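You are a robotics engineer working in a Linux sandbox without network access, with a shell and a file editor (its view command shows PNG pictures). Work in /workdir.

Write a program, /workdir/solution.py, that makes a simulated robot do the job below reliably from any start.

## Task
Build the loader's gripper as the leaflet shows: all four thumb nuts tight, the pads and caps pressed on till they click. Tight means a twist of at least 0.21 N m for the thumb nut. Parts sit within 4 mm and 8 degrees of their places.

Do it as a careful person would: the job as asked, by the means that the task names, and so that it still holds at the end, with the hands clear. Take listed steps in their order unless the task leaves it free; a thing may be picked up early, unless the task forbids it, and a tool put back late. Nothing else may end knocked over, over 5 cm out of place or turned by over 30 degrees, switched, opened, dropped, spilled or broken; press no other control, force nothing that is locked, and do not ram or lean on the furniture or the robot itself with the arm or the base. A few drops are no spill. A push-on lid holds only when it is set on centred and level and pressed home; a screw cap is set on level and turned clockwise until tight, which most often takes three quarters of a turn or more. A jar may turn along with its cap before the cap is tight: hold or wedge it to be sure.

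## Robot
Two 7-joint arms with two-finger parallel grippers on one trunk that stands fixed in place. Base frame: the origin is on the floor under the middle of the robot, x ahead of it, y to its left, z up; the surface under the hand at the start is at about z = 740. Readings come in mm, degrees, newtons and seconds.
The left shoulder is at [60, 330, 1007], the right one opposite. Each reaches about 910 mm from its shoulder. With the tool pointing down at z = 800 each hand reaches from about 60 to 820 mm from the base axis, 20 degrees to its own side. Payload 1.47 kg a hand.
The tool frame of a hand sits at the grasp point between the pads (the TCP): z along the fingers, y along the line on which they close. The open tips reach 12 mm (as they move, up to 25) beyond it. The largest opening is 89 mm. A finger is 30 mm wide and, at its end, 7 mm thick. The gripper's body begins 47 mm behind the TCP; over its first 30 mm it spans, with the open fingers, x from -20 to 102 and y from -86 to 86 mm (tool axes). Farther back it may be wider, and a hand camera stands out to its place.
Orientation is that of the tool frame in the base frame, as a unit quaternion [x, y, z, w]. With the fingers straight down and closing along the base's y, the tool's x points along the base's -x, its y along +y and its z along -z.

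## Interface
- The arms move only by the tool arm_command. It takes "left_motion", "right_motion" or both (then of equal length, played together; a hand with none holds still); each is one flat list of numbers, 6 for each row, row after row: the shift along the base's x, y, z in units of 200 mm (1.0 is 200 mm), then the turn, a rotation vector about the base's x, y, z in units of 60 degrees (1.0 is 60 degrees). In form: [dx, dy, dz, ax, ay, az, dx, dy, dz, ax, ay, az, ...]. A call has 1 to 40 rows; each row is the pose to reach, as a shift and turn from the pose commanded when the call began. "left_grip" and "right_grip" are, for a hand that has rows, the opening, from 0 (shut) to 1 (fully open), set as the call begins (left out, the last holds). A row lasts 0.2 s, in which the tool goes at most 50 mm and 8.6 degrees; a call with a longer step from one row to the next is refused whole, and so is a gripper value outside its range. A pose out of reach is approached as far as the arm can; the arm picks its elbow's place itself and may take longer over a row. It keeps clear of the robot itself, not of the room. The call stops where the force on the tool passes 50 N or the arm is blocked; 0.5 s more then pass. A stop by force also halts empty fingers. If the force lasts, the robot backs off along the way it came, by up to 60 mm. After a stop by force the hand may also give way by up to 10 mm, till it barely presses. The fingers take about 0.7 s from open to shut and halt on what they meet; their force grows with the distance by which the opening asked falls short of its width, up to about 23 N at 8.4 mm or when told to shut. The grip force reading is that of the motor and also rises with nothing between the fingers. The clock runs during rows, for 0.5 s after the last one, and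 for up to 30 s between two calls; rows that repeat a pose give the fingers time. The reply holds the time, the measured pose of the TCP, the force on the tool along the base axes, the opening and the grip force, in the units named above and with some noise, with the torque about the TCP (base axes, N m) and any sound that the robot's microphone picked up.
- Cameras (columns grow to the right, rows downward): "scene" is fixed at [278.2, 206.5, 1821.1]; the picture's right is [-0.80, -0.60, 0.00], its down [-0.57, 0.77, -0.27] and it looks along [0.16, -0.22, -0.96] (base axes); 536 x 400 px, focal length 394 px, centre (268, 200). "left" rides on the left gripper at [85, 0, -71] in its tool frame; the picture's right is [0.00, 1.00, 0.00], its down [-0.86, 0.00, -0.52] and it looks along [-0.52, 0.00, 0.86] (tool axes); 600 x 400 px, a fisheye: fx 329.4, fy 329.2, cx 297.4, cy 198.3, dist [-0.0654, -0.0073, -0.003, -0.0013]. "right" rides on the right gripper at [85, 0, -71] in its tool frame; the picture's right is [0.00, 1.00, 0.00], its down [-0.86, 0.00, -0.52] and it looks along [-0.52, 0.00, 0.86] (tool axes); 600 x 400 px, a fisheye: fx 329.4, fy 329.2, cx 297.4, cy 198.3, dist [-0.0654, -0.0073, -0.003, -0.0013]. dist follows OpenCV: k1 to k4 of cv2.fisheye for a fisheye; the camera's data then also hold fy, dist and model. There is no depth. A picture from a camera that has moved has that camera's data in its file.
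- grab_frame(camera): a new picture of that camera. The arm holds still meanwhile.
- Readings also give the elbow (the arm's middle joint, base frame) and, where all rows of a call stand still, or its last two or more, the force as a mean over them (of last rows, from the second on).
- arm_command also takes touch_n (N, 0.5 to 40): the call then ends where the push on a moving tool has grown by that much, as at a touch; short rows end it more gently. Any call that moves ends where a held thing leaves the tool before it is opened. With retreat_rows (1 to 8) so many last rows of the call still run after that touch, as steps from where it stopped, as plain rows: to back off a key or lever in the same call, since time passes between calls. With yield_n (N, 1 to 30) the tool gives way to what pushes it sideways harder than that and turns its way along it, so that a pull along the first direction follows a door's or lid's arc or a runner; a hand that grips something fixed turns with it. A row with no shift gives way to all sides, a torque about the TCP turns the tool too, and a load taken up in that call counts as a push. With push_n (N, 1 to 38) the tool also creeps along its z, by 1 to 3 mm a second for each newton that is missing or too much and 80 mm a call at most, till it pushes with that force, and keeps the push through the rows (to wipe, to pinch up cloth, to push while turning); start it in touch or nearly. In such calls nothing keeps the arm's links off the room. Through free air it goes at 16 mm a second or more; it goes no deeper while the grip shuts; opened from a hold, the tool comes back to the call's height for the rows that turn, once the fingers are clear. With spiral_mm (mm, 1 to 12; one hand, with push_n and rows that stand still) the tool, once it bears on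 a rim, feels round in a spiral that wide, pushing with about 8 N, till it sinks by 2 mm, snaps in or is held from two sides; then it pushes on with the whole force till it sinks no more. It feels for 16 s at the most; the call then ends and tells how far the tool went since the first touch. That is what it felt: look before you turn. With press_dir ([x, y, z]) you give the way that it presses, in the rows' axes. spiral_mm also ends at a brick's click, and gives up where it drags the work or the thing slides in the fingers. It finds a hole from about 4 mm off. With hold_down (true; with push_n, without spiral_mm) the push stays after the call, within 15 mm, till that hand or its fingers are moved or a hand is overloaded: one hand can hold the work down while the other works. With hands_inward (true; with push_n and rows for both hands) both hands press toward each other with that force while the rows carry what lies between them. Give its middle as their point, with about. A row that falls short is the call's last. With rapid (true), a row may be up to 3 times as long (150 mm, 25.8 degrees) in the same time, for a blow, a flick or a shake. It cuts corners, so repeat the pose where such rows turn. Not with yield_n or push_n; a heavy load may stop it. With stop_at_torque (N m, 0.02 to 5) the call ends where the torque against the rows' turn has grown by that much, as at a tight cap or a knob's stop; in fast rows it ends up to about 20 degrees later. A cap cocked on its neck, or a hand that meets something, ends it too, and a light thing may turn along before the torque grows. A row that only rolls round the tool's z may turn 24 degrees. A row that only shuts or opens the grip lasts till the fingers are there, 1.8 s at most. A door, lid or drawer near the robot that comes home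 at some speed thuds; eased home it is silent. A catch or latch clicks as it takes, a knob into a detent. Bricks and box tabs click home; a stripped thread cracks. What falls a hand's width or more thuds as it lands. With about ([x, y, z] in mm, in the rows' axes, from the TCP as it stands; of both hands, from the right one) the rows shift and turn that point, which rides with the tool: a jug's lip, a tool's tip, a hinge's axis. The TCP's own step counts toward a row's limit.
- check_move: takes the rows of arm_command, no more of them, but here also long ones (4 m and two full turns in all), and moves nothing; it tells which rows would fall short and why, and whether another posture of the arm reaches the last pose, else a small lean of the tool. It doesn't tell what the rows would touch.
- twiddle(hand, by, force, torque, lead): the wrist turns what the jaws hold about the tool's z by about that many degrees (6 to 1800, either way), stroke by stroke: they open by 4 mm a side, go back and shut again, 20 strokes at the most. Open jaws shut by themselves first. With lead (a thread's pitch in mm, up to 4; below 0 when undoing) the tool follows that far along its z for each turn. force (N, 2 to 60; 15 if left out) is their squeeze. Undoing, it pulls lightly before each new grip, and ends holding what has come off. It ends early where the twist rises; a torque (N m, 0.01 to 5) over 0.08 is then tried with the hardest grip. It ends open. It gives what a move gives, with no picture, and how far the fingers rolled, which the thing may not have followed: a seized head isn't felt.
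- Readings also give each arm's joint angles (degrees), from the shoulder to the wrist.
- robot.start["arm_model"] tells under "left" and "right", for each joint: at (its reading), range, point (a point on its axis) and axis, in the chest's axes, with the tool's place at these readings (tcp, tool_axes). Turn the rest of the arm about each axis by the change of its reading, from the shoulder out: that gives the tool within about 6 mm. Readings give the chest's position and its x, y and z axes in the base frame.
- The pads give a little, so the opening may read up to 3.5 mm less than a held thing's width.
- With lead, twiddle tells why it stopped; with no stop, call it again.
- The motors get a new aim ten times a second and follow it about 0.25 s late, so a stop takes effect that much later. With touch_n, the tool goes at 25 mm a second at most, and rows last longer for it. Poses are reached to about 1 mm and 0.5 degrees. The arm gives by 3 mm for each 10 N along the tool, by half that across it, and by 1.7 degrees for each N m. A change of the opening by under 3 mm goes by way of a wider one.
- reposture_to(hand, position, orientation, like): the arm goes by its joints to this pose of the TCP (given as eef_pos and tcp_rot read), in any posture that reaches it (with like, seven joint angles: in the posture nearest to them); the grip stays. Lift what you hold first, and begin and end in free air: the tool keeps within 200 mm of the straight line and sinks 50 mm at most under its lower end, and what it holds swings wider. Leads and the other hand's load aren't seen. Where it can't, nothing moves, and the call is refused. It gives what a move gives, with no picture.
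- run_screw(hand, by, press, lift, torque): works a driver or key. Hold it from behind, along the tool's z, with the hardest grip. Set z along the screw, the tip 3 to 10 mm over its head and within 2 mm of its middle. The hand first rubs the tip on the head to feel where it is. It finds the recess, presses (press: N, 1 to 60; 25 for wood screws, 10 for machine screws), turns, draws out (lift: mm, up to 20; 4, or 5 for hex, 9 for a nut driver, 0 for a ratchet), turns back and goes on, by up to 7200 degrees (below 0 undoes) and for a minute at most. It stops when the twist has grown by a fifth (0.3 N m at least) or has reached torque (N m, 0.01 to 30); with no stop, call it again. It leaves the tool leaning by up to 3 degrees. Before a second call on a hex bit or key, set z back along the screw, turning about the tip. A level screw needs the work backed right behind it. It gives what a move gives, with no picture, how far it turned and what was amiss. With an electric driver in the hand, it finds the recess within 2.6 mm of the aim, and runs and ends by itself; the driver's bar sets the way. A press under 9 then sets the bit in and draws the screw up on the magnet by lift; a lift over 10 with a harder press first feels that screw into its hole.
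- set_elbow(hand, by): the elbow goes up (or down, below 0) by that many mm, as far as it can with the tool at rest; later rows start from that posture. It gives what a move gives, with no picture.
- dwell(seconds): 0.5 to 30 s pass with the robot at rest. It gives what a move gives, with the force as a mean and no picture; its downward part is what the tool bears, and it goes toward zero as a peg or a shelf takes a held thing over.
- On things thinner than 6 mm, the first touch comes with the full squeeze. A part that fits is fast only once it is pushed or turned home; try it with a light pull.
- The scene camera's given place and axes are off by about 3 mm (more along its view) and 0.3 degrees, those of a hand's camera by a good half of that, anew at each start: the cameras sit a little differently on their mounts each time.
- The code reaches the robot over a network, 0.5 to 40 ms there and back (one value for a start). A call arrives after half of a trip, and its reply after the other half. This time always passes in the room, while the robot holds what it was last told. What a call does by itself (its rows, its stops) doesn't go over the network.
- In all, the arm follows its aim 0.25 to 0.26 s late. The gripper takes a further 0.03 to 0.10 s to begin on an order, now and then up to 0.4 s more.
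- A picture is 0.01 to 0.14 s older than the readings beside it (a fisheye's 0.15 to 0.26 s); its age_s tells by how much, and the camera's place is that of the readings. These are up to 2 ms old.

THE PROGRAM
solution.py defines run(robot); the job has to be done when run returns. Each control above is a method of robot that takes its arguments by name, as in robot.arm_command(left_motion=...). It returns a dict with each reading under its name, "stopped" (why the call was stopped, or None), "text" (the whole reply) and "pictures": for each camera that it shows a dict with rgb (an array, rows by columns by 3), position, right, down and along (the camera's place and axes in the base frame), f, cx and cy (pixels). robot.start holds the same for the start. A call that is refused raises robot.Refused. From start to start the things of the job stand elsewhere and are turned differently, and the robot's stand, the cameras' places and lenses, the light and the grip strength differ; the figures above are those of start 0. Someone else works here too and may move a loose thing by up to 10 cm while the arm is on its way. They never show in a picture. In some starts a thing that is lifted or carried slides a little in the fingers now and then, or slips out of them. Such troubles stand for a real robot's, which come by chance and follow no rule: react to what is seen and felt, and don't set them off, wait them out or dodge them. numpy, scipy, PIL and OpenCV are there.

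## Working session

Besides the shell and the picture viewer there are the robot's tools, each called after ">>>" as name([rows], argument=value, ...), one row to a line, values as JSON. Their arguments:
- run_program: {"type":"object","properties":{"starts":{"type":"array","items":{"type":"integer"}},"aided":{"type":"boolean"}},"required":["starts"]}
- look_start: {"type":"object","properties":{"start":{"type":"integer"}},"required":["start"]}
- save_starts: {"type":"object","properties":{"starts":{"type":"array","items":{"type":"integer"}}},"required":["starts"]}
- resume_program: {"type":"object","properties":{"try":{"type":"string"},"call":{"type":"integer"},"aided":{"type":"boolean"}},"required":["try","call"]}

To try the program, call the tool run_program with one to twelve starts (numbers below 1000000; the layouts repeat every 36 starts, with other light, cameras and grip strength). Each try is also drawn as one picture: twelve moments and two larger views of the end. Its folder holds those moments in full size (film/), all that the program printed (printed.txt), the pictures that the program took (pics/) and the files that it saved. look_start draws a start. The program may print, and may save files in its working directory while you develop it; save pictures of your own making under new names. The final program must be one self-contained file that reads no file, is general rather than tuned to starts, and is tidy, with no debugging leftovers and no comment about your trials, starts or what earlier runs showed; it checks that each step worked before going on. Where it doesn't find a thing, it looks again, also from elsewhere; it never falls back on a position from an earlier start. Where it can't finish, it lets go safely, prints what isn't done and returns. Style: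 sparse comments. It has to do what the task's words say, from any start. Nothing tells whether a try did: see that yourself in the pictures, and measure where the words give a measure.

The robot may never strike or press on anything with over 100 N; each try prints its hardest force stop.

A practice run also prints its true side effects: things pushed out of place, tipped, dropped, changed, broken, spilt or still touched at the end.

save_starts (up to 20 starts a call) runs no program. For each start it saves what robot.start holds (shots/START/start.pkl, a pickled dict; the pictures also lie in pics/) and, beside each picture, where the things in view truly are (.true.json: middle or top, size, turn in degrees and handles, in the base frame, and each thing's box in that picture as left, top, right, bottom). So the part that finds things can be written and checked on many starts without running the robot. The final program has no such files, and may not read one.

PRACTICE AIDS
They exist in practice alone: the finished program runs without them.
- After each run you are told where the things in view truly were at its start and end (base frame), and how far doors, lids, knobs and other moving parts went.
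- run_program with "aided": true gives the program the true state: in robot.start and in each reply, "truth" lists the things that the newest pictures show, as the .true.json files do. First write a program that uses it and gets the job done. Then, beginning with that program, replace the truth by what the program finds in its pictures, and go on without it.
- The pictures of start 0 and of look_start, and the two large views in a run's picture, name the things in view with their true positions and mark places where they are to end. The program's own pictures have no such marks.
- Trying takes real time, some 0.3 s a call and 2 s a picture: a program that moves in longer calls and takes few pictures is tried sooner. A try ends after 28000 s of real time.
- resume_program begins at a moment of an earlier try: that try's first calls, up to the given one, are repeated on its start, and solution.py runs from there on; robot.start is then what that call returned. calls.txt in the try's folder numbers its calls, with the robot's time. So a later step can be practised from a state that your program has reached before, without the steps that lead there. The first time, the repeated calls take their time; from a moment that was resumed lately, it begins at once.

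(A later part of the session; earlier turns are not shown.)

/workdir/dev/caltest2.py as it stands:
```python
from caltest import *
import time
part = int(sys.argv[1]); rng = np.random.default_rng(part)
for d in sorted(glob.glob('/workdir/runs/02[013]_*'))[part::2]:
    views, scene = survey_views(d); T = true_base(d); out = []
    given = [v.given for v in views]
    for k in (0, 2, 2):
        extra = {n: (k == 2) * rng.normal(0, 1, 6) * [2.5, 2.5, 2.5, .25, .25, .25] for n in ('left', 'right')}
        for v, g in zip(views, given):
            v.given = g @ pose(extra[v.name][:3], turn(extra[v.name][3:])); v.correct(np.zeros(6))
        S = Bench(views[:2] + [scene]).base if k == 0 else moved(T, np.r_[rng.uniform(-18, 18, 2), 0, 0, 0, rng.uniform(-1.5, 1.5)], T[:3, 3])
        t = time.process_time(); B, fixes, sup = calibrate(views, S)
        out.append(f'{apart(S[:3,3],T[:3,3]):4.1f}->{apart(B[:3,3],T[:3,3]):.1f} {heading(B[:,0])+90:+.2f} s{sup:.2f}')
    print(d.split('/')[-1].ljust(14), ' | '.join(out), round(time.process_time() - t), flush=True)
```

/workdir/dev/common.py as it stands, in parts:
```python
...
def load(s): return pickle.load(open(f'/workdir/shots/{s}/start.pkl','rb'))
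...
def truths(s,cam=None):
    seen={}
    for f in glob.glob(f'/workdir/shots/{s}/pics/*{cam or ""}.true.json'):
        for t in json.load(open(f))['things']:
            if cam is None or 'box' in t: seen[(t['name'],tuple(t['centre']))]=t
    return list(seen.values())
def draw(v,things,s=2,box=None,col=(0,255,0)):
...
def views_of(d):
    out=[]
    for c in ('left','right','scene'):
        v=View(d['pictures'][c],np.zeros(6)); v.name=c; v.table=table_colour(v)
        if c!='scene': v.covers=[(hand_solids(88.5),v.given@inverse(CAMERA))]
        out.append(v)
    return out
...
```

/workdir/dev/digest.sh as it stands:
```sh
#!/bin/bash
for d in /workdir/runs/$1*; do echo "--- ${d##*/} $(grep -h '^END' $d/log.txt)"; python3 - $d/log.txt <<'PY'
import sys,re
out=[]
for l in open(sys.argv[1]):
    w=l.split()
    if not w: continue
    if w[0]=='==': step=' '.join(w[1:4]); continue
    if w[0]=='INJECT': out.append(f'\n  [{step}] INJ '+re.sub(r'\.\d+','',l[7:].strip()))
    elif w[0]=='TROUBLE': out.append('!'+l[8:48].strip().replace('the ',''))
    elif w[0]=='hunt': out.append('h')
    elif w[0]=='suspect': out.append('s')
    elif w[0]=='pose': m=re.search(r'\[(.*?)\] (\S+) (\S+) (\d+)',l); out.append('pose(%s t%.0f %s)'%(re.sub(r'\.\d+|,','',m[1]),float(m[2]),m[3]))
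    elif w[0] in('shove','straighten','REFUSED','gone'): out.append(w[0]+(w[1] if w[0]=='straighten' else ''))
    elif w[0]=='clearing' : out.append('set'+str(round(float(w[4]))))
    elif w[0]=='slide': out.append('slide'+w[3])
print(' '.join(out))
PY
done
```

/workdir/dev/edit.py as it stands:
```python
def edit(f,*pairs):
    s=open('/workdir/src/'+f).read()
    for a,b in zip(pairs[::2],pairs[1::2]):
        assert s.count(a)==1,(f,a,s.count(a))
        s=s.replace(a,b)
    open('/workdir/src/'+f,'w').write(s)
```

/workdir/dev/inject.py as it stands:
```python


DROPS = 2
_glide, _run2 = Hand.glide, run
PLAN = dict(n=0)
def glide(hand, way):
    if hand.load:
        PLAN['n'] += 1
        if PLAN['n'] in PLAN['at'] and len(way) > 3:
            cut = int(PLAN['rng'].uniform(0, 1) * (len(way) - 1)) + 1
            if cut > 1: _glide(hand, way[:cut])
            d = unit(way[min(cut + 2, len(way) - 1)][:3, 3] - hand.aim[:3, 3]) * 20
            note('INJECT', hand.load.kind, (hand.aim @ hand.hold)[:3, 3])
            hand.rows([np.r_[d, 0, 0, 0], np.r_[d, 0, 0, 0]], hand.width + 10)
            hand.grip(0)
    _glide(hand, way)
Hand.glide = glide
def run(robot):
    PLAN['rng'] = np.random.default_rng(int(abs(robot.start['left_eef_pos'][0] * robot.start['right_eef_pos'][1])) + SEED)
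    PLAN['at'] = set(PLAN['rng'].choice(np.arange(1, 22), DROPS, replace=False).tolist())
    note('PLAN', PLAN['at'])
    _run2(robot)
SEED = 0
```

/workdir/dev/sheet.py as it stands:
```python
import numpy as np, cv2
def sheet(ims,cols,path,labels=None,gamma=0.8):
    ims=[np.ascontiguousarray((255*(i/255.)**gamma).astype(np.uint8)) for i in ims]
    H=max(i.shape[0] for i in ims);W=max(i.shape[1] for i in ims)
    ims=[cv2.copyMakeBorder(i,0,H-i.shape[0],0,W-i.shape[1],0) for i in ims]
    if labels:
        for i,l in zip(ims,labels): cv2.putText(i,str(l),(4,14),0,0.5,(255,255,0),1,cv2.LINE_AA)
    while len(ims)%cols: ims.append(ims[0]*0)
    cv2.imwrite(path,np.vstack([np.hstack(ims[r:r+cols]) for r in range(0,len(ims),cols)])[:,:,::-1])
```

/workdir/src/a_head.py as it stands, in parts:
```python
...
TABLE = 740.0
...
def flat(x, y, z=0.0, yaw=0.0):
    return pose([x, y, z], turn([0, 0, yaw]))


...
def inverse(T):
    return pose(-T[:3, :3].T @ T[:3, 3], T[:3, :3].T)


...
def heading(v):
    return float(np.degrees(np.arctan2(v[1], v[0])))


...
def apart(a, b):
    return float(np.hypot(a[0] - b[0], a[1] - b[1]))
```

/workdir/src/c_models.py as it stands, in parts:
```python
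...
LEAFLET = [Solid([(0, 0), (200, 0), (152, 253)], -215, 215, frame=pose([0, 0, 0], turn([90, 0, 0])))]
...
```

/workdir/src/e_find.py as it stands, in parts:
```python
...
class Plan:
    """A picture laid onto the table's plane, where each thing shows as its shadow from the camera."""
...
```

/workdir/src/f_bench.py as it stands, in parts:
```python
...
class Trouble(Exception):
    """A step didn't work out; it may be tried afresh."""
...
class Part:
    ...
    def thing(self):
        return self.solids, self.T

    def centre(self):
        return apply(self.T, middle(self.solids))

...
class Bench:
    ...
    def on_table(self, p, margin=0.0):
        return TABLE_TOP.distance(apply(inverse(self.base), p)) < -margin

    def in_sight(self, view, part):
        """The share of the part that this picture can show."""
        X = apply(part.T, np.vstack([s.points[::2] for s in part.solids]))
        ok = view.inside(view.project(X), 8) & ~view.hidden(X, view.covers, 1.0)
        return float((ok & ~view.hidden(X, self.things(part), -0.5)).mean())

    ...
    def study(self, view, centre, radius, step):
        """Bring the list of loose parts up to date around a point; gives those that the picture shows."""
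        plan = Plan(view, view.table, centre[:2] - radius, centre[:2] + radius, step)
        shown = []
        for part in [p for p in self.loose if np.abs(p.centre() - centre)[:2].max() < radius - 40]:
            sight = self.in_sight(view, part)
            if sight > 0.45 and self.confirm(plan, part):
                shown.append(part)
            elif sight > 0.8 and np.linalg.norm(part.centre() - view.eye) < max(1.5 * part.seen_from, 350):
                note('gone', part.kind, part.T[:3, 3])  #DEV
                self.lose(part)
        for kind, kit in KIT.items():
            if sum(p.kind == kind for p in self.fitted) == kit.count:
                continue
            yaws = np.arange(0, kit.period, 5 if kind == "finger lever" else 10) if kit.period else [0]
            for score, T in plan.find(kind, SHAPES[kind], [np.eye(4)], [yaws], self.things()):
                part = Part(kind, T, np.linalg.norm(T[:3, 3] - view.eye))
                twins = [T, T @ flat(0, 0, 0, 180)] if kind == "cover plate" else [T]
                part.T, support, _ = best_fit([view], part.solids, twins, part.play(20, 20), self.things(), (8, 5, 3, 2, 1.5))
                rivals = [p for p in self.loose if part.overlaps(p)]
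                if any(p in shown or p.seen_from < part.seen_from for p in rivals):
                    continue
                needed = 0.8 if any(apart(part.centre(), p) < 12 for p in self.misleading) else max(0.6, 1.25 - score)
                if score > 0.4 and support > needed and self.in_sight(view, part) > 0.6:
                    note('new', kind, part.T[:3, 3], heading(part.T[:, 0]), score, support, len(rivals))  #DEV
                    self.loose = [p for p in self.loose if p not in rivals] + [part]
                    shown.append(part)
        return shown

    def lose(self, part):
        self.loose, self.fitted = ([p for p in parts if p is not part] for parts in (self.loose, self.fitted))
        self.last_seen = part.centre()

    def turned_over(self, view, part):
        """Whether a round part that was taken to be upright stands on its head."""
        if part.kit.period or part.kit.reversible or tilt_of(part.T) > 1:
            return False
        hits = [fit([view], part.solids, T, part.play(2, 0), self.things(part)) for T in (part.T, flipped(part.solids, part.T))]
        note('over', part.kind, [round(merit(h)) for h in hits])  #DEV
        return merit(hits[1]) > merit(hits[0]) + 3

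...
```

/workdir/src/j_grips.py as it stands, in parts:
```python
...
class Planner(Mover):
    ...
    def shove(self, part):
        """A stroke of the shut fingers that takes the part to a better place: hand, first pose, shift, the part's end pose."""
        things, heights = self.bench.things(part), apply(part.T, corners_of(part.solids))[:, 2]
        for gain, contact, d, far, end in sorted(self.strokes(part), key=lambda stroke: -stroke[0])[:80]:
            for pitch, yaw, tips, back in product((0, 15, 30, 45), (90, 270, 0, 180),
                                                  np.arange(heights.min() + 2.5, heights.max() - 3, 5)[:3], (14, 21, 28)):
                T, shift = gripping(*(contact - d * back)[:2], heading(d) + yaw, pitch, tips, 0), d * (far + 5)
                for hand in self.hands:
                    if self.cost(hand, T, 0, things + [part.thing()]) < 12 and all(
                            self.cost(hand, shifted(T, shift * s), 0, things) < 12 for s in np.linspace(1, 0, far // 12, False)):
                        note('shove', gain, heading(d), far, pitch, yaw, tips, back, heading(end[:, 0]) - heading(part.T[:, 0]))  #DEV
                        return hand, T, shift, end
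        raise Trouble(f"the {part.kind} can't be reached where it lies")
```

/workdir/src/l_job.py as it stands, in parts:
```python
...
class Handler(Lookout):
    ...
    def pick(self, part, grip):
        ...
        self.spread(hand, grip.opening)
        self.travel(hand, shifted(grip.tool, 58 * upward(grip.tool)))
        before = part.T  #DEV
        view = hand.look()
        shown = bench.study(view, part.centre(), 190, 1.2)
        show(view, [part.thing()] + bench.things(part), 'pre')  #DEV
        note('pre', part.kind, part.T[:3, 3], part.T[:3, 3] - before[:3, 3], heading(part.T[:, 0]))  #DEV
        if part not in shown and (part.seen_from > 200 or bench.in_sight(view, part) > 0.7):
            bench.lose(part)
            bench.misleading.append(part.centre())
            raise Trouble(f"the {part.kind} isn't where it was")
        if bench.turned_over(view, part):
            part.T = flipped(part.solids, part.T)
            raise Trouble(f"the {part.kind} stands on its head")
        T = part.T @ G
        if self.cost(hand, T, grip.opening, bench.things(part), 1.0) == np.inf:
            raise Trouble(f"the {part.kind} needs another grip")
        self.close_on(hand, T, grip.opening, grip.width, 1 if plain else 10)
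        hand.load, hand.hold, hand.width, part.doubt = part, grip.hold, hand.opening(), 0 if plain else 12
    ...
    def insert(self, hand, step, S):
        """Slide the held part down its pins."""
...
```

```bash
cd /workdir/dev; cat > tails.py <<'EOF'
from common import *
starts = sorted(int(os.path.basename(d)) for d in glob.glob('/workdir/shots/*'))
starts = [s for s in starts if s >= int(sys.argv[2])][int(sys.argv[1])::2]
for s in starts:
    views = views_of(load(s))
    try: b = Bench(views)
    except Trouble as e: print(s, 'FAIL', e); continue
    x, y = b.base[:2, 3]; G = flat(round((x - 25) / 50) * 50 + 25, round((y - 25) / 50) * 50 + 25, TABLE, -90)
    L = inverse(G) @ b.leaflet
    for v in views[:2]: b.study(v, b.base[:3, 3], 600, 2.0)
    tr = truths(s); false = []; found = set()
    for p in b.loose:
        m = [i for i, t in enumerate(tr) if t['name'] == p.kind and apart(t['centre'], p.centre()) < 14]
        if m: found.add(m[0])
        elif p.kind != 'thumb nut': false.append(p.kind + str(np.round(p.centre()[:2])))
    missed = [t['name'].split()[1] for i, t in enumerate(tr) if i not in found]
    print(s, f'base {apart((x, y), G[:2, 3]):.1f} leaf {L[0,3]:.0f},{L[1,3]:.0f},{heading(L[:,0]):.0f}', 'tab', ' '.join(f'{v.table[0]:.2f}/{v.table[1]:.2f}/{v.table[2]:.1f}' for v in views[:2]), 'nuts', sum(p.kind == 'thumb nut' for p in b.loose), 'miss', ','.join(missed), 'FALSE' if false else '', *false, flush=True)
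EOF
export OMP_NUM_THREADS=1 OPENBLAS_NUM_THREADS=1; (timeout 560 python3 tails.py 0 5000 > /tmp/c0.txt 2>&1 &  timeout 560 python3 tails.py 1 5000 > /tmp/c1.txt 2>&1; wait); sort /tmp/c0.txt /tmp/c1.txt
```

```text
5000 base 2.1 leaf 66,224,82 tab 0.03/-0.14/5.2 0.06/-0.15/5.2 nuts 4 miss cap 
5001 base 2.0 leaf -40,236,87 tab -0.00/-0.11/5.0 0.01/-0.10/5.0 nuts 4 miss  
5002 base 1.2 leaf 6,202,86 tab 0.05/-0.15/5.2 0.10/-0.17/5.1 nuts 4 miss  
5003 base 1.9 leaf -138,207,88 tab 0.04/-0.07/5.1 0.06/-0.08/5.1 nuts 4 miss  
5004 base 1.2 leaf 37,231,90 tab 0.00/-0.09/4.9 0.09/-0.13/4.9 nuts 4 miss  
5005 base 3.3 leaf -116,219,86 tab 0.08/-0.18/4.8 0.07/-0.17/4.9 nuts 4 miss bush 
5006 base 2.2 leaf -31,232,92 tab 0.06/-0.13/5.1 0.09/-0.16/4.9 nuts 4 miss  
5007 base 1.4 leaf 76,225,84 tab 0.09/-0.17/5.1 0.15/-0.22/5.0 nuts 4 miss  
5008 base 1.3 leaf -76,235,84 tab 0.07/-0.17/4.8 0.08/-0.18/4.8 nuts 4 miss  
5009 base 1.6 leaf -139,222,80 tab 0.09/-0.14/4.9 0.07/-0.16/4.7 nuts 4 miss sleeve 
5010 base 0.1 leaf -23,230,96 tab 0.04/-0.08/4.9 0.05/-0.08/5.0 nuts 4 miss  
5011 base 0.9 leaf -31,206,86 tab 0.04/-0.10/5.2 0.05/0.00/5.1 nuts 4 miss link 
5012 base 3.6 leaf -21,221,84 tab -0.01/-0.09/4.9 0.08/-0.16/5.0 nuts 4 miss  
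5013 base 3.4 leaf 126,215,90 tab 0.03/-0.13/4.9 0.05/-0.15/4.9 nuts 4 miss  
5014 base 2.4 leaf 12,236,94 tab 0.04/-0.17/4.9 0.06/-0.17/4.7 nuts 4 miss  
5015 base 2.3 leaf -30,213,84 tab 0.11/-0.22/4.9 0.06/-0.19/5.0 nuts 4 miss  
5016 base 1.8 leaf -58,217,86 tab 0.08/-0.15/4.9 0.07/-0.12/4.9 nuts 4 miss  
5017 base 3.3 leaf 40,206,92 tab 0.06/-0.15/5.0 0.08/-0.16/5.1 nuts 4 miss  
5018 base 7.4 leaf -107,203,92 tab 0.06/-0.15/5.0 0.07/-0.20/5.1 nuts 4 miss lever FALSE slide rail[1138. -164.]
5019 base 1.5 leaf -72,201,98 tab 0.02/-0.14/5.1 0.05/-0.16/5.1 nuts 4 miss  
6020 base 3.3 leaf -17,226,84 tab 0.04/-0.08/5.1 0.07/-0.09/5.0 nuts 4 miss  
6021 base 1.6 leaf 132,204,90 tab 0.09/-0.15/4.8 0.08/-0.14/4.8 nuts 4 miss  
6022 base 3.9 leaf 21,238,96 tab 0.10/-0.11/5.1 0.07/-0.13/5.0 nuts 4 miss  
6023 base 2.1 leaf -26,214,86 tab 0.00/-0.11/4.6 0.07/-0.18/4.7 nuts 4 miss  
6024 base 1.6 leaf -53,216,86 tab 0.04/-0.11/4.9 0.02/-0.09/5.0 nuts 4 miss bush 
6025 base 1.1 leaf 49,205,92 tab 0.15/-0.23/5.1 0.09/-0.20/5.0 nuts 4 miss  
6026 base 0.4 leaf -112,206,90 tab 0.06/-0.14/5.0 0.09/-0.16/4.9 nuts 4 miss  
6027 base 0.9 leaf -74,207,98 tab 0.06/-0.14/5.0 0.06/-0.15/5.0 nuts 3 miss nut 
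6028 base 2.1 leaf -115,228,82 tab 0.04/-0.15/4.8 0.08/-0.17/4.9 nuts 4 miss  
6029 base 3.9 leaf -129,187,78 tab 0.09/-0.19/4.7 0.07/-0.19/4.8 nuts 4 miss  
6030 base 1.8 leaf 9,211,84 tab 0.03/-0.09/5.1 0.08/-0.15/5.1 nuts 4 miss  
6031 base 1.0 leaf -138,226,78 tab 0.11/-0.20/5.1 0.10/-0.15/5.1 nuts 4 miss pad 
6032 base 3.4 leaf -18,200,86 tab 0.14/-0.23/4.8 0.10/-0.22/4.8 nuts 4 miss  
6033 base 1.1 leaf 6,202,90 tab 0.05/-0.19/5.1 0.14/-0.22/5.1 nuts 4 miss  
6034 base 1.3 leaf -55,221,98 tab 0.14/-0.22/5.0 0.14/-0.23/4.7 nuts 4 miss  
6035 base 2.2 leaf 19,227,80 tab 0.06/-0.14/5.1 0.07/-0.10/4.9 nuts 4 miss  
6036 base 3.9 leaf 7,203,94 tab 0.04/-0.11/4.9 0.05/-0.10/4.9 nuts 4 miss  
6037 base 3.8 leaf 32,217,94 tab 0.04/-0.12/5.1 0.08/-0.15/5.0 nuts 4 miss rail 
6038 base 0.6 leaf 33,234,86 tab 0.08/-0.15/5.0 0.05/-0.13/4.9 nuts 4 miss  
6039 base 3.8 leaf -108,187,86 tab 0.06/-0.16/4.9 0.10/-0.18/4.8 nuts 4 miss  
7040 base 1.2 leaf -13,203,88 tab 0.07/-0.12/5.0 0.09/-0.14/5.0 nuts 4 miss  
7041 base 3.0 leaf -2,192,90 tab 0.06/-0.13/5.1 0.06/-0.15/5.0 nuts 4 miss  
7042 base 3.2 leaf -54,227,99 tab 0.10/-0.22/4.7 0.10/-0.20/4.9 nuts 4 miss  
7043 base 1.8 leaf 18,235,80 tab 0.06/-0.15/4.9 0.07/-0.15/4.9 nuts 4 miss  
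7044 base 2.8 leaf -3,207,90 tab 0.10/-0.24/4.9 0.10/-0.22/4.9 nuts 4 miss  
7045 base 1.9 leaf 39,220,96 tab 0.08/-0.18/4.8 0.07/-0.16/4.9 nuts 4 miss  
7046 base 2.3 leaf 29,232,86 tab 0.09/-0.14/4.9 0.06/-0.12/4.8 nuts 4 miss  
7047 base 3.6 leaf -100,196,88 tab 0.08/-0.18/4.9 0.08/-0.17/5.2 nuts 4 miss  
7048 base 1.2 leaf 93,221,96 tab 0.08/-0.13/4.8 0.08/-0.11/4.7 nuts 3 miss nut 
7049 base 0.3 leaf -60,174,90 tab 0.07/-0.18/4.8 0.06/-0.16/4.9 nuts 4 miss  
7050 base 0.9 leaf 53,187,88 tab 0.05/-0.11/5.2 0.08/-0.13/5.2 nuts 4 miss link 
7051 base 3.1 leaf -73,199,96 tab 0.06/-0.13/5.1 0.01/-0.10/5.2 nuts 4 miss  
7052 base 2.2 leaf 62,227,82 tab 0.07/-0.16/4.9 0.09/-0.17/4.9 nuts 4 miss  
7053 base 1.5 leaf -27,231,86 tab 0.08/-0.15/5.0 0.09/-0.16/5.0 nuts 4 miss link 
7054 base 2.0 leaf 11,200,86 tab 0.08/-0.14/4.9 0.07/-0.13/4.8 nuts 4 miss  
7055 base 2.6 leaf -137,216,86 tab 0.04/-0.13/5.0 0.04/-0.15/4.9 nuts 4 miss  
7056 base 2.2 leaf 43,242,92 tab 0.06/-0.10/5.2 0.05/-0.11/5.3 nuts 4 miss sleeve 
7057 base 1.2 leaf -111,223,87 tab 0.05/-0.14/4.8 0.06/-0.16/4.8 nuts 4 miss bush 
7058 base 1.5 leaf -26,234,92 tab 0.07/-0.16/4.9 0.07/-0.14/4.9 nuts 4 miss  
7059 base 3.1 leaf 82,223,86 tab 0.01/-0.13/4.8 0.04/-0.13/4.8 nuts 3 miss nut 
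```

```bash
cd /workdir/dev; cat > /tmp/t.py <<'EOF'
import sys; sys.path.insert(0, '/workdir/dev')
from common import *
ims = []
for s in (5011, 5018):
    views = views_of(load(s)); b = Bench(views)
    for v in views[:2]:
        b.study(v, b.base[:3, 3], 600, 2.0)
        ims.append(draw(v, [p.thing() for p in b.loose] + [(LEAFLET, b.leaflet)], 1))
        p = Plan(v, v.table, (300, -500), (900, 500), 4.0)
        print(s, v.name, v.table.round(3), 'table share', p.masks['table'][p.seen].mean().round(2), 'median', np.median(p.colours[p.seen], axis=0).round(3))
    print(b.base[:2, 3], [(p.kind, p.centre().round(), bool(b.on_table(p.centre()))) for p in b.loose if p.kind == 'slide rail'])
sheet(ims, 2, '/workdir/v/tails.png')
EOF
python3 /tmp/t.py
```

```text
5011 left [ 0.038 -0.099  5.179] table share 0.72 median [-0.002  0.004 -0.024]
5011 right [4.60e-02 3.00e-03 5.12e+00] table share 0.71 median [-0.002  0.004 -0.02 ]
[575.18820641 -25.85662074] [('slide rail', array([431., 366., 745.]), True)]
5018 left [ 0.056 -0.154  5.038] table share 0.65 median [-0.003  0.006 -0.037]
5018 right [ 0.07  -0.2    5.083] table share 0.63 median [-0.004  0.008 -0.062]
[671.96776531 -31.77199299] [('slide rail', array([ 445., -123.,  745.]), True), ('slide rail', array([1138., -164.,  745.]), False)]
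```

View /workdir/v/tails.png

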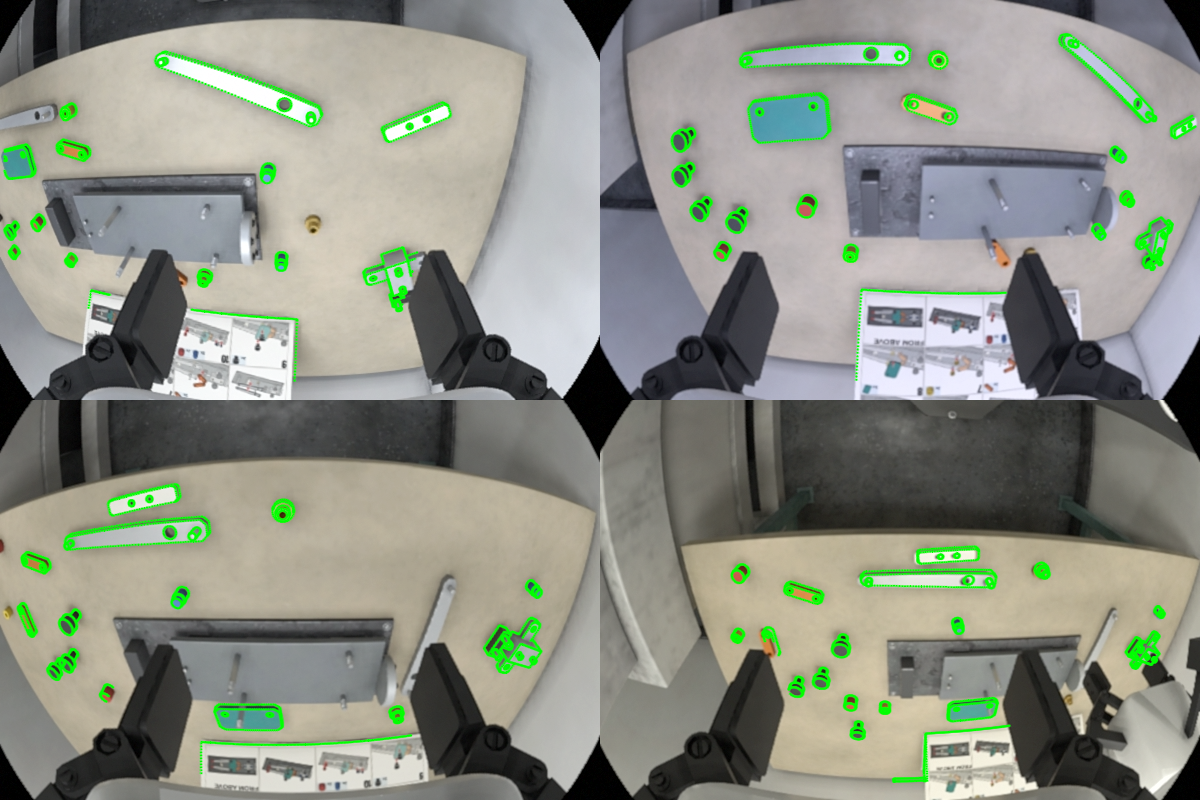

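```bash
cd /workdir/dev; python3 - <<'EOF'
from edit import edit
edit('f_bench.py',
'''                if score > 0.4 and support > needed and self.in_sight(view, part) > 0.6:''',
'''                if score > 0.4 and support > needed and self.in_sight(view, part) > 0.6 and self.on_table(part.centre(), 10):''',
'''    def turned_over(self, view, part):''', '''    def distrust(self, part):
        self.lose(part)
        self.misleading.append(part.centre())

    def turned_over(self, view, part):''')
edit('l_job.py',
'''            bench.lose(part)
            bench.misleading.append(part.centre())
''', '''            bench.distrust(part)
''')
edit('j_grips.py',
'''        raise Trouble(f"the {part.kind} can't be reached where it lies")''',
'''        self.bench.distrust(part)
        raise Trouble(f"the {part.kind} can't be reached where it lies")''')
EOF
cd ..
sed -i 's/^SEED = 0/SEED = 7/' dev/inject.py; dev/build.sh dev dev/inject.py
```

```text
2154 solution.py
```

>>> run_program(starts=[2930,5000,5001,5002,5003,5011,5018,7049])

```text
start 2930: the program ran to its end; ended at 1897 s after 599 calls; force stops 0; side effects: none; picture: runs/027_start2930/film.png
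truly, at the start (base frame, mm): air cylinder middle [661.0, 392.0, 761.0], turned -109.0 degrees; slide rail middle [445.0, -122.0, 745.0], turned 5.0 degrees; flanged bush middle [468.0, 34.0, 751.0], turned 32.0 degrees; finger lever middle [645.0, 226.0, 755.0], turned 175.0 degrees; toggle link middle [508.0, -342.0, 746.0], turned -110.0 degrees; spacer sleeve middle [780.0, -218.0, 749.0], turned -94.0 degrees; flanged bush middle [796.0, 211.0, 751.0], turned 148.0 degrees; finger lever middle [485.0, -149.0, 755.0], turned -90.0 degrees; toggle link middle [616.0, -432.0, 746.0], turned -177.0 degrees; spacer sleeve middle [599.0, -491.0, 749.0], turned -23.0 degrees; cover plate middle [801.0, -31.0, 745.0], turned -177.0 degrees; jaw pad middle [469.0, -448.0, 751.0], turned 38.0 degrees; port cap middle [568.0, -92.0, 753.0], turned -123.0 degrees; jaw pad middle [765.0, -287.0, 751.0], turned 85.0 degrees; port cap middle [555.0, 389.0, 753.0], turned -18.0 degrees; thumb nut middle [684.0, -333.0, 758.0], turned 85.0 degrees
truly, at the end (base frame, mm): air cylinder middle [675.0, 89.0, 793.0], turned -90.0 degrees; slide rail middle [675.0, -99.0, 777.0], turned 90.0 degrees; flanged bush middle [711.0, -25.0, 783.0], turned 15.0 degrees; finger lever middle [643.0, -86.0, 797.0], turned -85.0 degrees; toggle link middle [648.0, 24.0, 800.0], turned 55.0 degrees; spacer sleeve middle [639.0, -26.0, 803.0], turned -76.0 degrees; flanged bush middle [639.0, -25.0, 783.0], turned 109.0 degrees; finger lever middle [707.0, -85.0, 797.0], turned -94.0 degrees; toggle link middle [701.0, 24.0, 800.0], turned -54.0 degrees; spacer sleeve middle [711.0, -26.0, 803.0], turned -173.0 degrees; cover plate middle [778.0, 17.0, 745.0], turned 174.0 degrees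; jaw pad middle [469.0, -448.0, 751.0], turned 38.0 degrees; port cap middle [568.0, -92.0, 753.0], turned -123.0 degrees; jaw pad middle [765.0, -287.0, 751.0], turned 85.0 degrees; port cap middle [555.0, 389.0, 753.0], turned -18.0 degrees; thumb nut middle [635.0, 110.0, 802.0], turned -4.0 degrees
Stopped: the cover plate can't be fitted: None.
Not fitted: cover plate, thumb nut, thumb nut, port cap, port cap, jaw pad, jaw pad

start 5000: the program ran to its end; ended at 2240 s after 697 calls; force stops 0; side effects: none; picture: runs/027_start5000/film.png
truly, at the start (base frame, mm): air cylinder middle [717.0, 239.0, 761.0], turned 69.0 degrees; slide rail middle [765.0, 18.0, 745.0], turned -21.0 degrees; flanged bush middle [542.0, 245.0, 751.0], turned 62.0 degrees; finger lever middle [499.0, 91.0, 755.0], turned -84.0 degrees; toggle link middle [520.0, -133.0, 746.0], turned -40.0 degrees; spacer sleeve middle [697.0, -392.0, 749.0], turned -62.0 degrees; flanged bush middle [423.0, 193.0, 751.0], turned -179.0 degrees; finger lever middle [459.0, -164.0, 755.0], turned 92.0 degrees; toggle link middle [552.0, -361.0, 746.0], turned 56.0 degrees; spacer sleeve middle [772.0, -361.0, 749.0], turned 146.0 degrees; cover plate middle [744.0, -265.0, 745.0], turned 145.0 degrees; jaw pad middle [884.0, -420.0, 751.0], turned 76.0 degrees; port cap middle [802.0, 95.0, 753.0], turned -145.0 degrees; jaw pad middle [499.0, -468.0, 751.0], turned -158.0 degrees; port cap middle [467.0, 269.0, 753.0], turned -47.0 degrees; thumb nut middle [604.0, -509.0, 758.0], turned -164.0 degrees
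truly, at the end (base frame, mm): air cylinder middle [625.0, 38.0, 793.0], turned -90.0 degrees; slide rail middle [625.0, -150.0, 777.0], turned 90.0 degrees; finger lever middle [594.0, -134.0, 797.0], turned -86.0 degrees; toggle link middle [599.0, -25.0, 800.0], turned 55.0 degrees; flanged bush middle [589.0, -75.0, 783.0], turned 167.0 degrees; finger lever middle [656.0, -133.0, 797.0], turned -95.0 degrees; toggle link middle [652.0, -25.0, 800.0], turned 127.0 degrees; spacer sleeve middle [589.0, -76.0, 803.0], turned 176.0 degrees; cover plate middle [626.0, -61.0, 817.0], turned -90.0 degrees; jaw pad middle [600.0, -225.0, 805.0], turned -161.0 degrees; port cap middle [625.0, 81.0, 817.0], turned 79.0 degrees; jaw pad middle [648.0, -224.0, 805.0], turned 106.0 degrees; port cap middle [625.0, 37.0, 817.0], turned -45.0 degrees; thumb nut middle [585.0, 60.0, 802.0], turned -130.0 degrees; thumb nut middle [665.0, 60.0, 802.0], turned -99.0 degrees; thumb nut middle [589.0, -75.0, 840.0], turned -2.0 degrees
The gripper is built.

start 5001: the program ran to its end; ended at 2583 s after 685 calls; force stops 0; side effects: none; picture: runs/027_start5001/film.png
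truly, at the start (base frame, mm): air cylinder middle [756.0, 366.0, 761.0], turned -37.0 degrees; slide rail middle [462.0, 427.0, 745.0], turned -61.0 degrees; flanged bush middle [546.0, 385.0, 751.0], turned -93.0 degrees; finger lever middle [419.0, 168.0, 755.0], turned -91.0 degrees; toggle link middle [457.0, -80.0, 746.0], turned -37.0 degrees; spacer sleeve middle [740.0, -115.0, 749.0], turned -8.0 degrees; flanged bush middle [495.0, 69.0, 751.0], turned 107.0 degrees; finger lever middle [420.0, -302.0, 755.0], turned -79.0 degrees; toggle link middle [758.0, 23.0, 746.0], turned -90.0 degrees; spacer sleeve middle [603.0, -300.0, 749.0], turned 136.0 degrees; cover plate middle [740.0, -339.0, 745.0], turned 61.0 degrees; jaw pad middle [489.0, -309.0, 751.0], turned 98.0 degrees; port cap middle [593.0, 262.0, 753.0], turned 1.0 degrees; jaw pad middle [624.0, -217.0, 751.0], turned -164.0 degrees; port cap middle [502.0, 265.0, 753.0], turned 85.0 degrees; thumb nut middle [462.0, -142.0, 758.0], turned -1.0 degrees
truly, at the end (base frame, mm): air cylinder middle [626.0, 138.0, 793.0], turned -90.0 degrees; slide rail middle [626.0, -49.0, 777.0], turned -90.0 degrees; finger lever middle [657.0, -34.0, 797.0], turned -95.0 degrees; toggle link middle [652.0, 75.0, 800.0], turned -53.0 degrees; spacer sleeve middle [590.0, 25.0, 803.0], turned 7.0 degrees; flanged bush middle [589.0, 25.0, 783.0], turned 121.0 degrees; finger lever middle [593.0, -34.0, 797.0], turned -86.0 degrees; toggle link middle [600.0, 75.0, 800.0], turned 52.0 degrees; cover plate middle [625.0, 39.0, 817.0], turned -90.0 degrees; jaw pad middle [489.0, -309.0, 751.0], turned 98.0 degrees; port cap middle [597.0, 273.0, 753.0], turned -5.0 degrees; jaw pad middle [624.0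, -217.0, 751.0], turned -164.0 degrees; port cap middle [603.0, 233.0, 748.0], turned 178.0 degrees; thumb nut middle [665.0, 160.0, 802.0], turned 8.0 degrees; thumb nut middle [661.0, 25.0, 840.0], turned 115.0 degrees; thumb nut middle [589.0, 25.0, 840.0], turned 27.0 degrees
Stopped: the port cap can't be fitted: the port cap can't be reached where it lies.
Not fitted: port cap, port cap, jaw pad, jaw pad

start 5002: the program ran to its end; ended at 2076 s after 632 calls; force stops 0; side effects: none; picture: runs/027_start5002/film.png
truly, at the start (base frame, mm): air cylinder middle [509.0, 324.0, 761.0], turned -17.0 degrees; slide rail middle [672.0, 232.0, 745.0], turned -172.0 degrees; flanged bush middle [767.0, 266.0, 751.0], turned -133.0 degrees; finger lever middle [342.0, 106.0, 755.0], turned -103.0 degrees; toggle link middle [642.0, -224.0, 746.0], turned 143.0 degrees; spacer sleeve middle [380.0, -267.0, 749.0], turned -19.0 degrees; flanged bush middle [374.0, 344.0, 751.0], turned 161.0 degrees; finger lever middle [376.0, -133.0, 755.0], turned -72.0 degrees; toggle link middle [420.0, -398.0, 746.0], turned -109.0 degrees; spacer sleeve middle [436.0, -532.0, 749.0], turned -7.0 degrees; cover plate middle [566.0, -443.0, 745.0], turned -13.0 degrees; jaw pad middle [666.0, -70.0, 751.0], turned -158.0 degrees; port cap middle [438.0, 230.0, 753.0], turned 77.0 degrees; jaw pad middle [646.0, -299.0, 751.0], turned -64.0 degrees; port cap middle [407.0, 288.0, 753.0], turned -47.0 degrees; thumb nut middle [687.0, -429.0, 758.0], turned 158.0 degrees
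truly, at the end (base frame, mm): air cylinder middle [526.0, 88.0, 793.0], turned -90.0 degrees; slide rail middle [526.0, -99.0, 777.0], turned -90.0 degrees; finger lever middle [557.0, -85.0, 797.0], turned -95.0 degrees; toggle link middle [499.0, 25.0, 800.0], turned -126.0 degrees; spacer sleeve middle [561.0, -25.0, 803.0], turned 160.0 degrees; flanged bush middle [561.0, -25.0, 783.0], turned 116.0 degrees; finger lever middle [494.0, -84.0, 797.0], turned -85.0 degrees; toggle link middle [551.0, 24.0, 800.0], turned 127.0 degrees; spacer sleeve middle [489.0, -26.0, 803.0], turned 67.0 degrees; cover plate middle [526.0, -11.0, 817.0], turned -90.0 degrees; jaw pad middle [502.0, -174.0, 805.0], turned -109.0 degrees; port cap middle [526.0, 131.0, 817.0], turned 107.0 degrees; jaw pad middle [549.0, -175.0, 805.0], turned -54.0 degrees; port cap middle [526.0, 87.0, 817.0], turned 13.0 degrees; thumb nut middle [565.0, 110.0, 802.0], turned 48.0 degrees; thumb nut middle [489.0, -25.0, 840.0], turned -169.0 degrees
The gripper is built.

start 5003: the program ran to its end; ended at 615 s after 110 calls; force stops 0; side effects: none; picture: runs/027_start5003/film.png
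truly, at the start (base frame, mm): air cylinder middle [494.0, 353.0, 761.0], turned -169.0 degrees; slide rail middle [712.0, 101.0, 745.0], turned -160.0 degrees; flanged bush middle [417.0, 185.0, 751.0], turned -97.0 degrees; finger lever middle [392.0, 25.0, 755.0], turned -118.0 degrees; toggle link middle [704.0, -132.0, 746.0], turned -148.0 degrees; spacer sleeve middle [359.0, -517.0, 749.0], turned -10.0 degrees; flanged bush middle [494.0, 221.0, 751.0], turned 102.0 degrees; finger lever middle [479.0, -402.0, 755.0], turned 1.0 degrees; toggle link middle [411.0, -478.0, 746.0], turned -124.0 degrees; spacer sleeve middle [819.0, -314.0, 749.0], turned 63.0 degrees; cover plate middle [695.0, -341.0, 745.0], turned -82.0 degrees; jaw pad middle [468.0, -148.0, 751.0], turned -63.0 degrees; port cap middle [504.0, 149.0, 753.0], turned 53.0 degrees; jaw pad middle [526.0, -325.0, 751.0], turned -137.0 degrees; port cap middle [398.0, 255.0, 753.0], turned 46.0 degrees; thumb nut middle [505.0, -272.0, 758.0], turned -141.0 degrees
truly, at the end (base frame, mm): air cylinder middle [411.0, 423.0, 761.0], turned -166.0 degrees; slide rail middle [576.0, -150.0, 777.0], turned -90.0 degrees; flanged bush middle [417.0, 185.0, 751.0], turned -97.0 degrees; finger lever middle [392.0, 25.0, 755.0], turned -118.0 degrees; toggle link middle [704.0, -132.0, 746.0], turned -148.0 degrees; spacer sleeve middle [359.0, -517.0, 749.0], turned -10.0 degrees; flanged bush middle [494.0, 221.0, 751.0], turned 102.0 degrees; finger lever middle [479.0, -402.0, 755.0], turned 1.0 degrees; toggle link middle [411.0, -478.0, 746.0], turned -124.0 degrees; cover plate middle [695.0, -341.0, 745.0], turned -82.0 degrees; jaw pad middle [468.0, -148.0, 751.0], turned -63.0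 degrees; port cap middle [504.0, 149.0, 753.0], turned 53.0 degrees; jaw pad middle [526.0, -325.0, 751.0], turned -137.0 degrees; port cap middle [398.0, 255.0, 753.0], turned 46.0 degrees; thumb nut middle [505.0, -272.0, 758.0], turned -141.0 degrees; thumb nut middle [411.0, -228.0, 758.0], turned 90.0 degrees
Stopped: the air cylinder can't be fitted: the air cylinder can't be reached where it lies.
Not fitted: air cylinder, thumb nut, thumb nut, flanged bush, flanged bush, finger lever, finger lever, toggle link, toggle link, spacer sleeve, spacer sleeve, cover plate, thumb nut, thumb nut, port cap, port cap, jaw pad, jaw pad

start 5011: the program ran to its end; ended at 1937 s after 586 calls; force stops 0; side effects: none; picture: runs/027_start5011/film.png
truly, at the start (base frame, mm): air cylinder middle [686.0, 385.0, 761.0], turned 21.0 degrees; slide rail middle [431.0, 366.0, 745.0], turned 26.0 degrees; flanged bush middle [579.0, 243.0, 751.0], turned -68.0 degrees; finger lever middle [390.0, 153.0, 755.0], turned -114.0 degrees; toggle link middle [681.0, 17.0, 746.0], turned 39.0 degrees; spacer sleeve middle [676.0, -212.0, 749.0], turned -7.0 degrees; flanged bush middle [686.0, 74.0, 751.0], turned 61.0 degrees; finger lever middle [387.0, -231.0, 755.0], turned -93.0 degrees; toggle link middle [456.0, -108.0, 746.0], turned -108.0 degrees; spacer sleeve middle [396.0, -97.0, 749.0], turned 176.0 degrees; cover plate middle [466.0, -278.0, 745.0], turned -179.0 degrees; jaw pad middle [683.0, -438.0, 751.0], turned 12.0 degrees; port cap middle [643.0, 199.0, 753.0], turned 140.0 degrees; jaw pad middle [590.0, -266.0, 751.0], turned -3.0 degrees; port cap middle [499.0, 186.0, 753.0], turned 92.0 degrees; thumb nut middle [474.0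, -441.0, 758.0], turned -100.0 degrees
truly, at the end (base frame, mm): air cylinder middle [575.0, 88.0, 793.0], turned -90.0 degrees; slide rail middle [576.0, -100.0, 777.0], turned 90.0 degrees; flanged bush middle [611.0, -26.0, 783.0], turned -99.0 degrees; finger lever middle [606.0, -85.0, 797.0], turned -95.0 degrees; toggle link middle [601.0, 24.0, 800.0], turned -55.0 degrees; spacer sleeve middle [611.0, -26.0, 803.0], turned -80.0 degrees; flanged bush middle [539.0, -26.0, 783.0], turned -14.0 degrees; finger lever middle [544.0, -84.0, 797.0], turned -84.0 degrees; toggle link middle [549.0, 24.0, 800.0], turned -126.0 degrees; spacer sleeve middle [539.0, -25.0, 803.0], turned 177.0 degrees; cover plate middle [576.0, -12.0, 817.0], turned -90.0 degrees; jaw pad middle [598.0, -176.0, 805.0], turned 55.0 degrees; port cap middle [575.0, 87.0, 817.0], turned 111.0 degrees; jaw pad middle [553.0, -174.0, 805.0], turned 137.0 degrees; port cap middle [575.0, 131.0, 817.0], turned -118.0 degrees; thumb nut middle [611.0, -25.0, 840.0], turned -126.0 degrees
The gripper is built.

start 5018: the program ran to its end; ended at 2214 s after 730 calls; force stops 0; side effects: none; picture: runs/027_start5018/film.png
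truly, at the start (base frame, mm): air cylinder middle [661.0, 392.0, 761.0], turned -109.0 degrees; slide rail middle [445.0, -123.0, 745.0], turned 5.0 degrees; flanged bush middle [468.0, 34.0, 751.0], turned 32.0 degrees; finger lever middle [645.0, 226.0, 755.0], turned 175.0 degrees; toggle link middle [508.0, -342.0, 746.0], turned -110.0 degrees; spacer sleeve middle [780.0, -218.0, 749.0], turned -94.0 degrees; flanged bush middle [796.0, 211.0, 751.0], turned 148.0 degrees; finger lever middle [485.0, -150.0, 755.0], turned -90.0 degrees; toggle link middle [616.0, -432.0, 746.0], turned -177.0 degrees; spacer sleeve middle [599.0, -491.0, 749.0], turned -23.0 degrees; cover plate middle [801.0, -31.0, 745.0], turned -177.0 degrees; jaw pad middle [469.0, -448.0, 751.0], turned 38.0 degrees; port cap middle [568.0, -93.0, 753.0], turned -123.0 degrees; jaw pad middle [765.0, -288.0, 751.0], turned 85.0 degrees; port cap middle [555.0, 389.0, 753.0], turned -18.0 degrees; thumb nut middle [684.0, -333.0, 758.0], turned 84.0 degrees
truly, at the end (base frame, mm): air cylinder middle [675.0, 88.0, 793.0], turned -90.0 degrees; slide rail middle [675.0, -99.0, 777.0], turned 90.0 degrees; flanged bush middle [711.0, -26.0, 783.0], turned 16.0 degrees; finger lever middle [645.0, -85.0, 797.0], turned -85.0 degrees; toggle link middle [650.0, 24.0, 800.0], turned 56.0 degrees; flanged bush middle [639.0, -26.0, 783.0], turned -34.0 degrees; finger lever middle [707.0, -85.0, 797.0], turned -95.0 degrees; toggle link middle [701.0, 23.0, 800.0], turned 125.0 degrees; spacer sleeve middle [711.0, -26.0, 803.0], turned 21.0 degrees; cover plate middle [486.0, -185.0, 745.0], turned 150.0 degrees; jaw pad middle [469.0, -448.0, 751.0], turned 38.0 degrees; port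 cap middle [568.0, -93.0, 753.0], turned -123.0 degrees; jaw pad middle [765.0, -288.0, 751.0], turned 85.0 degrees; thumb nut middle [715.0, 110.0, 802.0], turned 91.0 degrees; thumb nut middle [849.0, -278.0, 758.0], turned 100.0 degrees; thumb nut middle [523.0, 49.0, 754.0], turned 7.0 degrees
Stopped: the cover plate can't be fitted: None.
Not fitted: cover plate, thumb nut, thumb nut, port cap, port cap, jaw pad, jaw pad

start 7049: the program ran to its end; ended at 2171 s after 662 calls; force stops 0; side effects: none; picture: runs/027_start7049/film.png
truly, at the start (base frame, mm): air cylinder middle [666.0, 190.0, 761.0], turned 97.0 degrees; slide rail middle [485.0, 140.0, 745.0], turned 158.0 degrees; flanged bush middle [463.0, 271.0, 751.0], turned -60.0 degrees; finger lever middle [419.0, 50.0, 755.0], turned -92.0 degrees; toggle link middle [515.0, -28.0, 746.0], turned 59.0 degrees; spacer sleeve middle [748.0, -164.0, 749.0], turned -132.0 degrees; flanged bush middle [727.0, 76.0, 751.0], turned -17.0 degrees; finger lever middle [443.0, -216.0, 755.0], turned -83.0 degrees; toggle link middle [728.0, -90.0, 746.0], turned 29.0 degrees; spacer sleeve middle [500.0, -387.0, 749.0], turned -88.0 degrees; cover plate middle [608.0, -320.0, 745.0], turned 37.0 degrees; jaw pad middle [560.0, -411.0, 751.0], turned -17.0 degrees; port cap middle [416.0, 281.0, 753.0], turned 142.0 degrees; jaw pad middle [495.0, -259.0, 751.0], turned -1.0 degrees; port cap middle [505.0, 236.0, 753.0], turned -24.0 degrees; thumb nut middle [458.0, -464.0, 758.0], turned 154.0 degrees
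truly, at the end (base frame, mm): air cylinder middle [626.0, 39.0, 793.0], turned -90.0 degrees; slide rail middle [625.0, -149.0, 777.0], turned 90.0 degrees; finger lever middle [595.0, -134.0, 797.0], turned -85.0 degrees; toggle link middle [652.0, -24.0, 800.0], turned 125.0 degrees; spacer sleeve middle [589.0, -74.0, 803.0], turned 63.0 degrees; flanged bush middle [589.0, -75.0, 783.0], turned 120.0 degrees; finger lever middle [656.0, -135.0, 797.0], turned -95.0 degrees; toggle link middle [599.0, -25.0, 800.0], turned 55.0 degrees; cover plate middle [626.0, -61.0, 817.0], turned -90.0 degrees; jaw pad middle [648.0, -225.0, 805.0], turned 8.0 degrees; port cap middle [626.0, 38.0, 817.0], turned -158.0 degrees; jaw pad middle [603.0, -224.0, 805.0], turned 78.0 degrees; port cap middle [626.0, 82.0, 817.0], turned 30.0 degrees; thumb nut middle [661.0, -75.0, 840.0], turned 33.0 degrees; thumb nut middle [589.0, -75.0, 840.0], turned 111.0 degrees; thumb nut middle [665.0, 60.0, 802.0], turned -12.0 degrees
The gripper is built.
```

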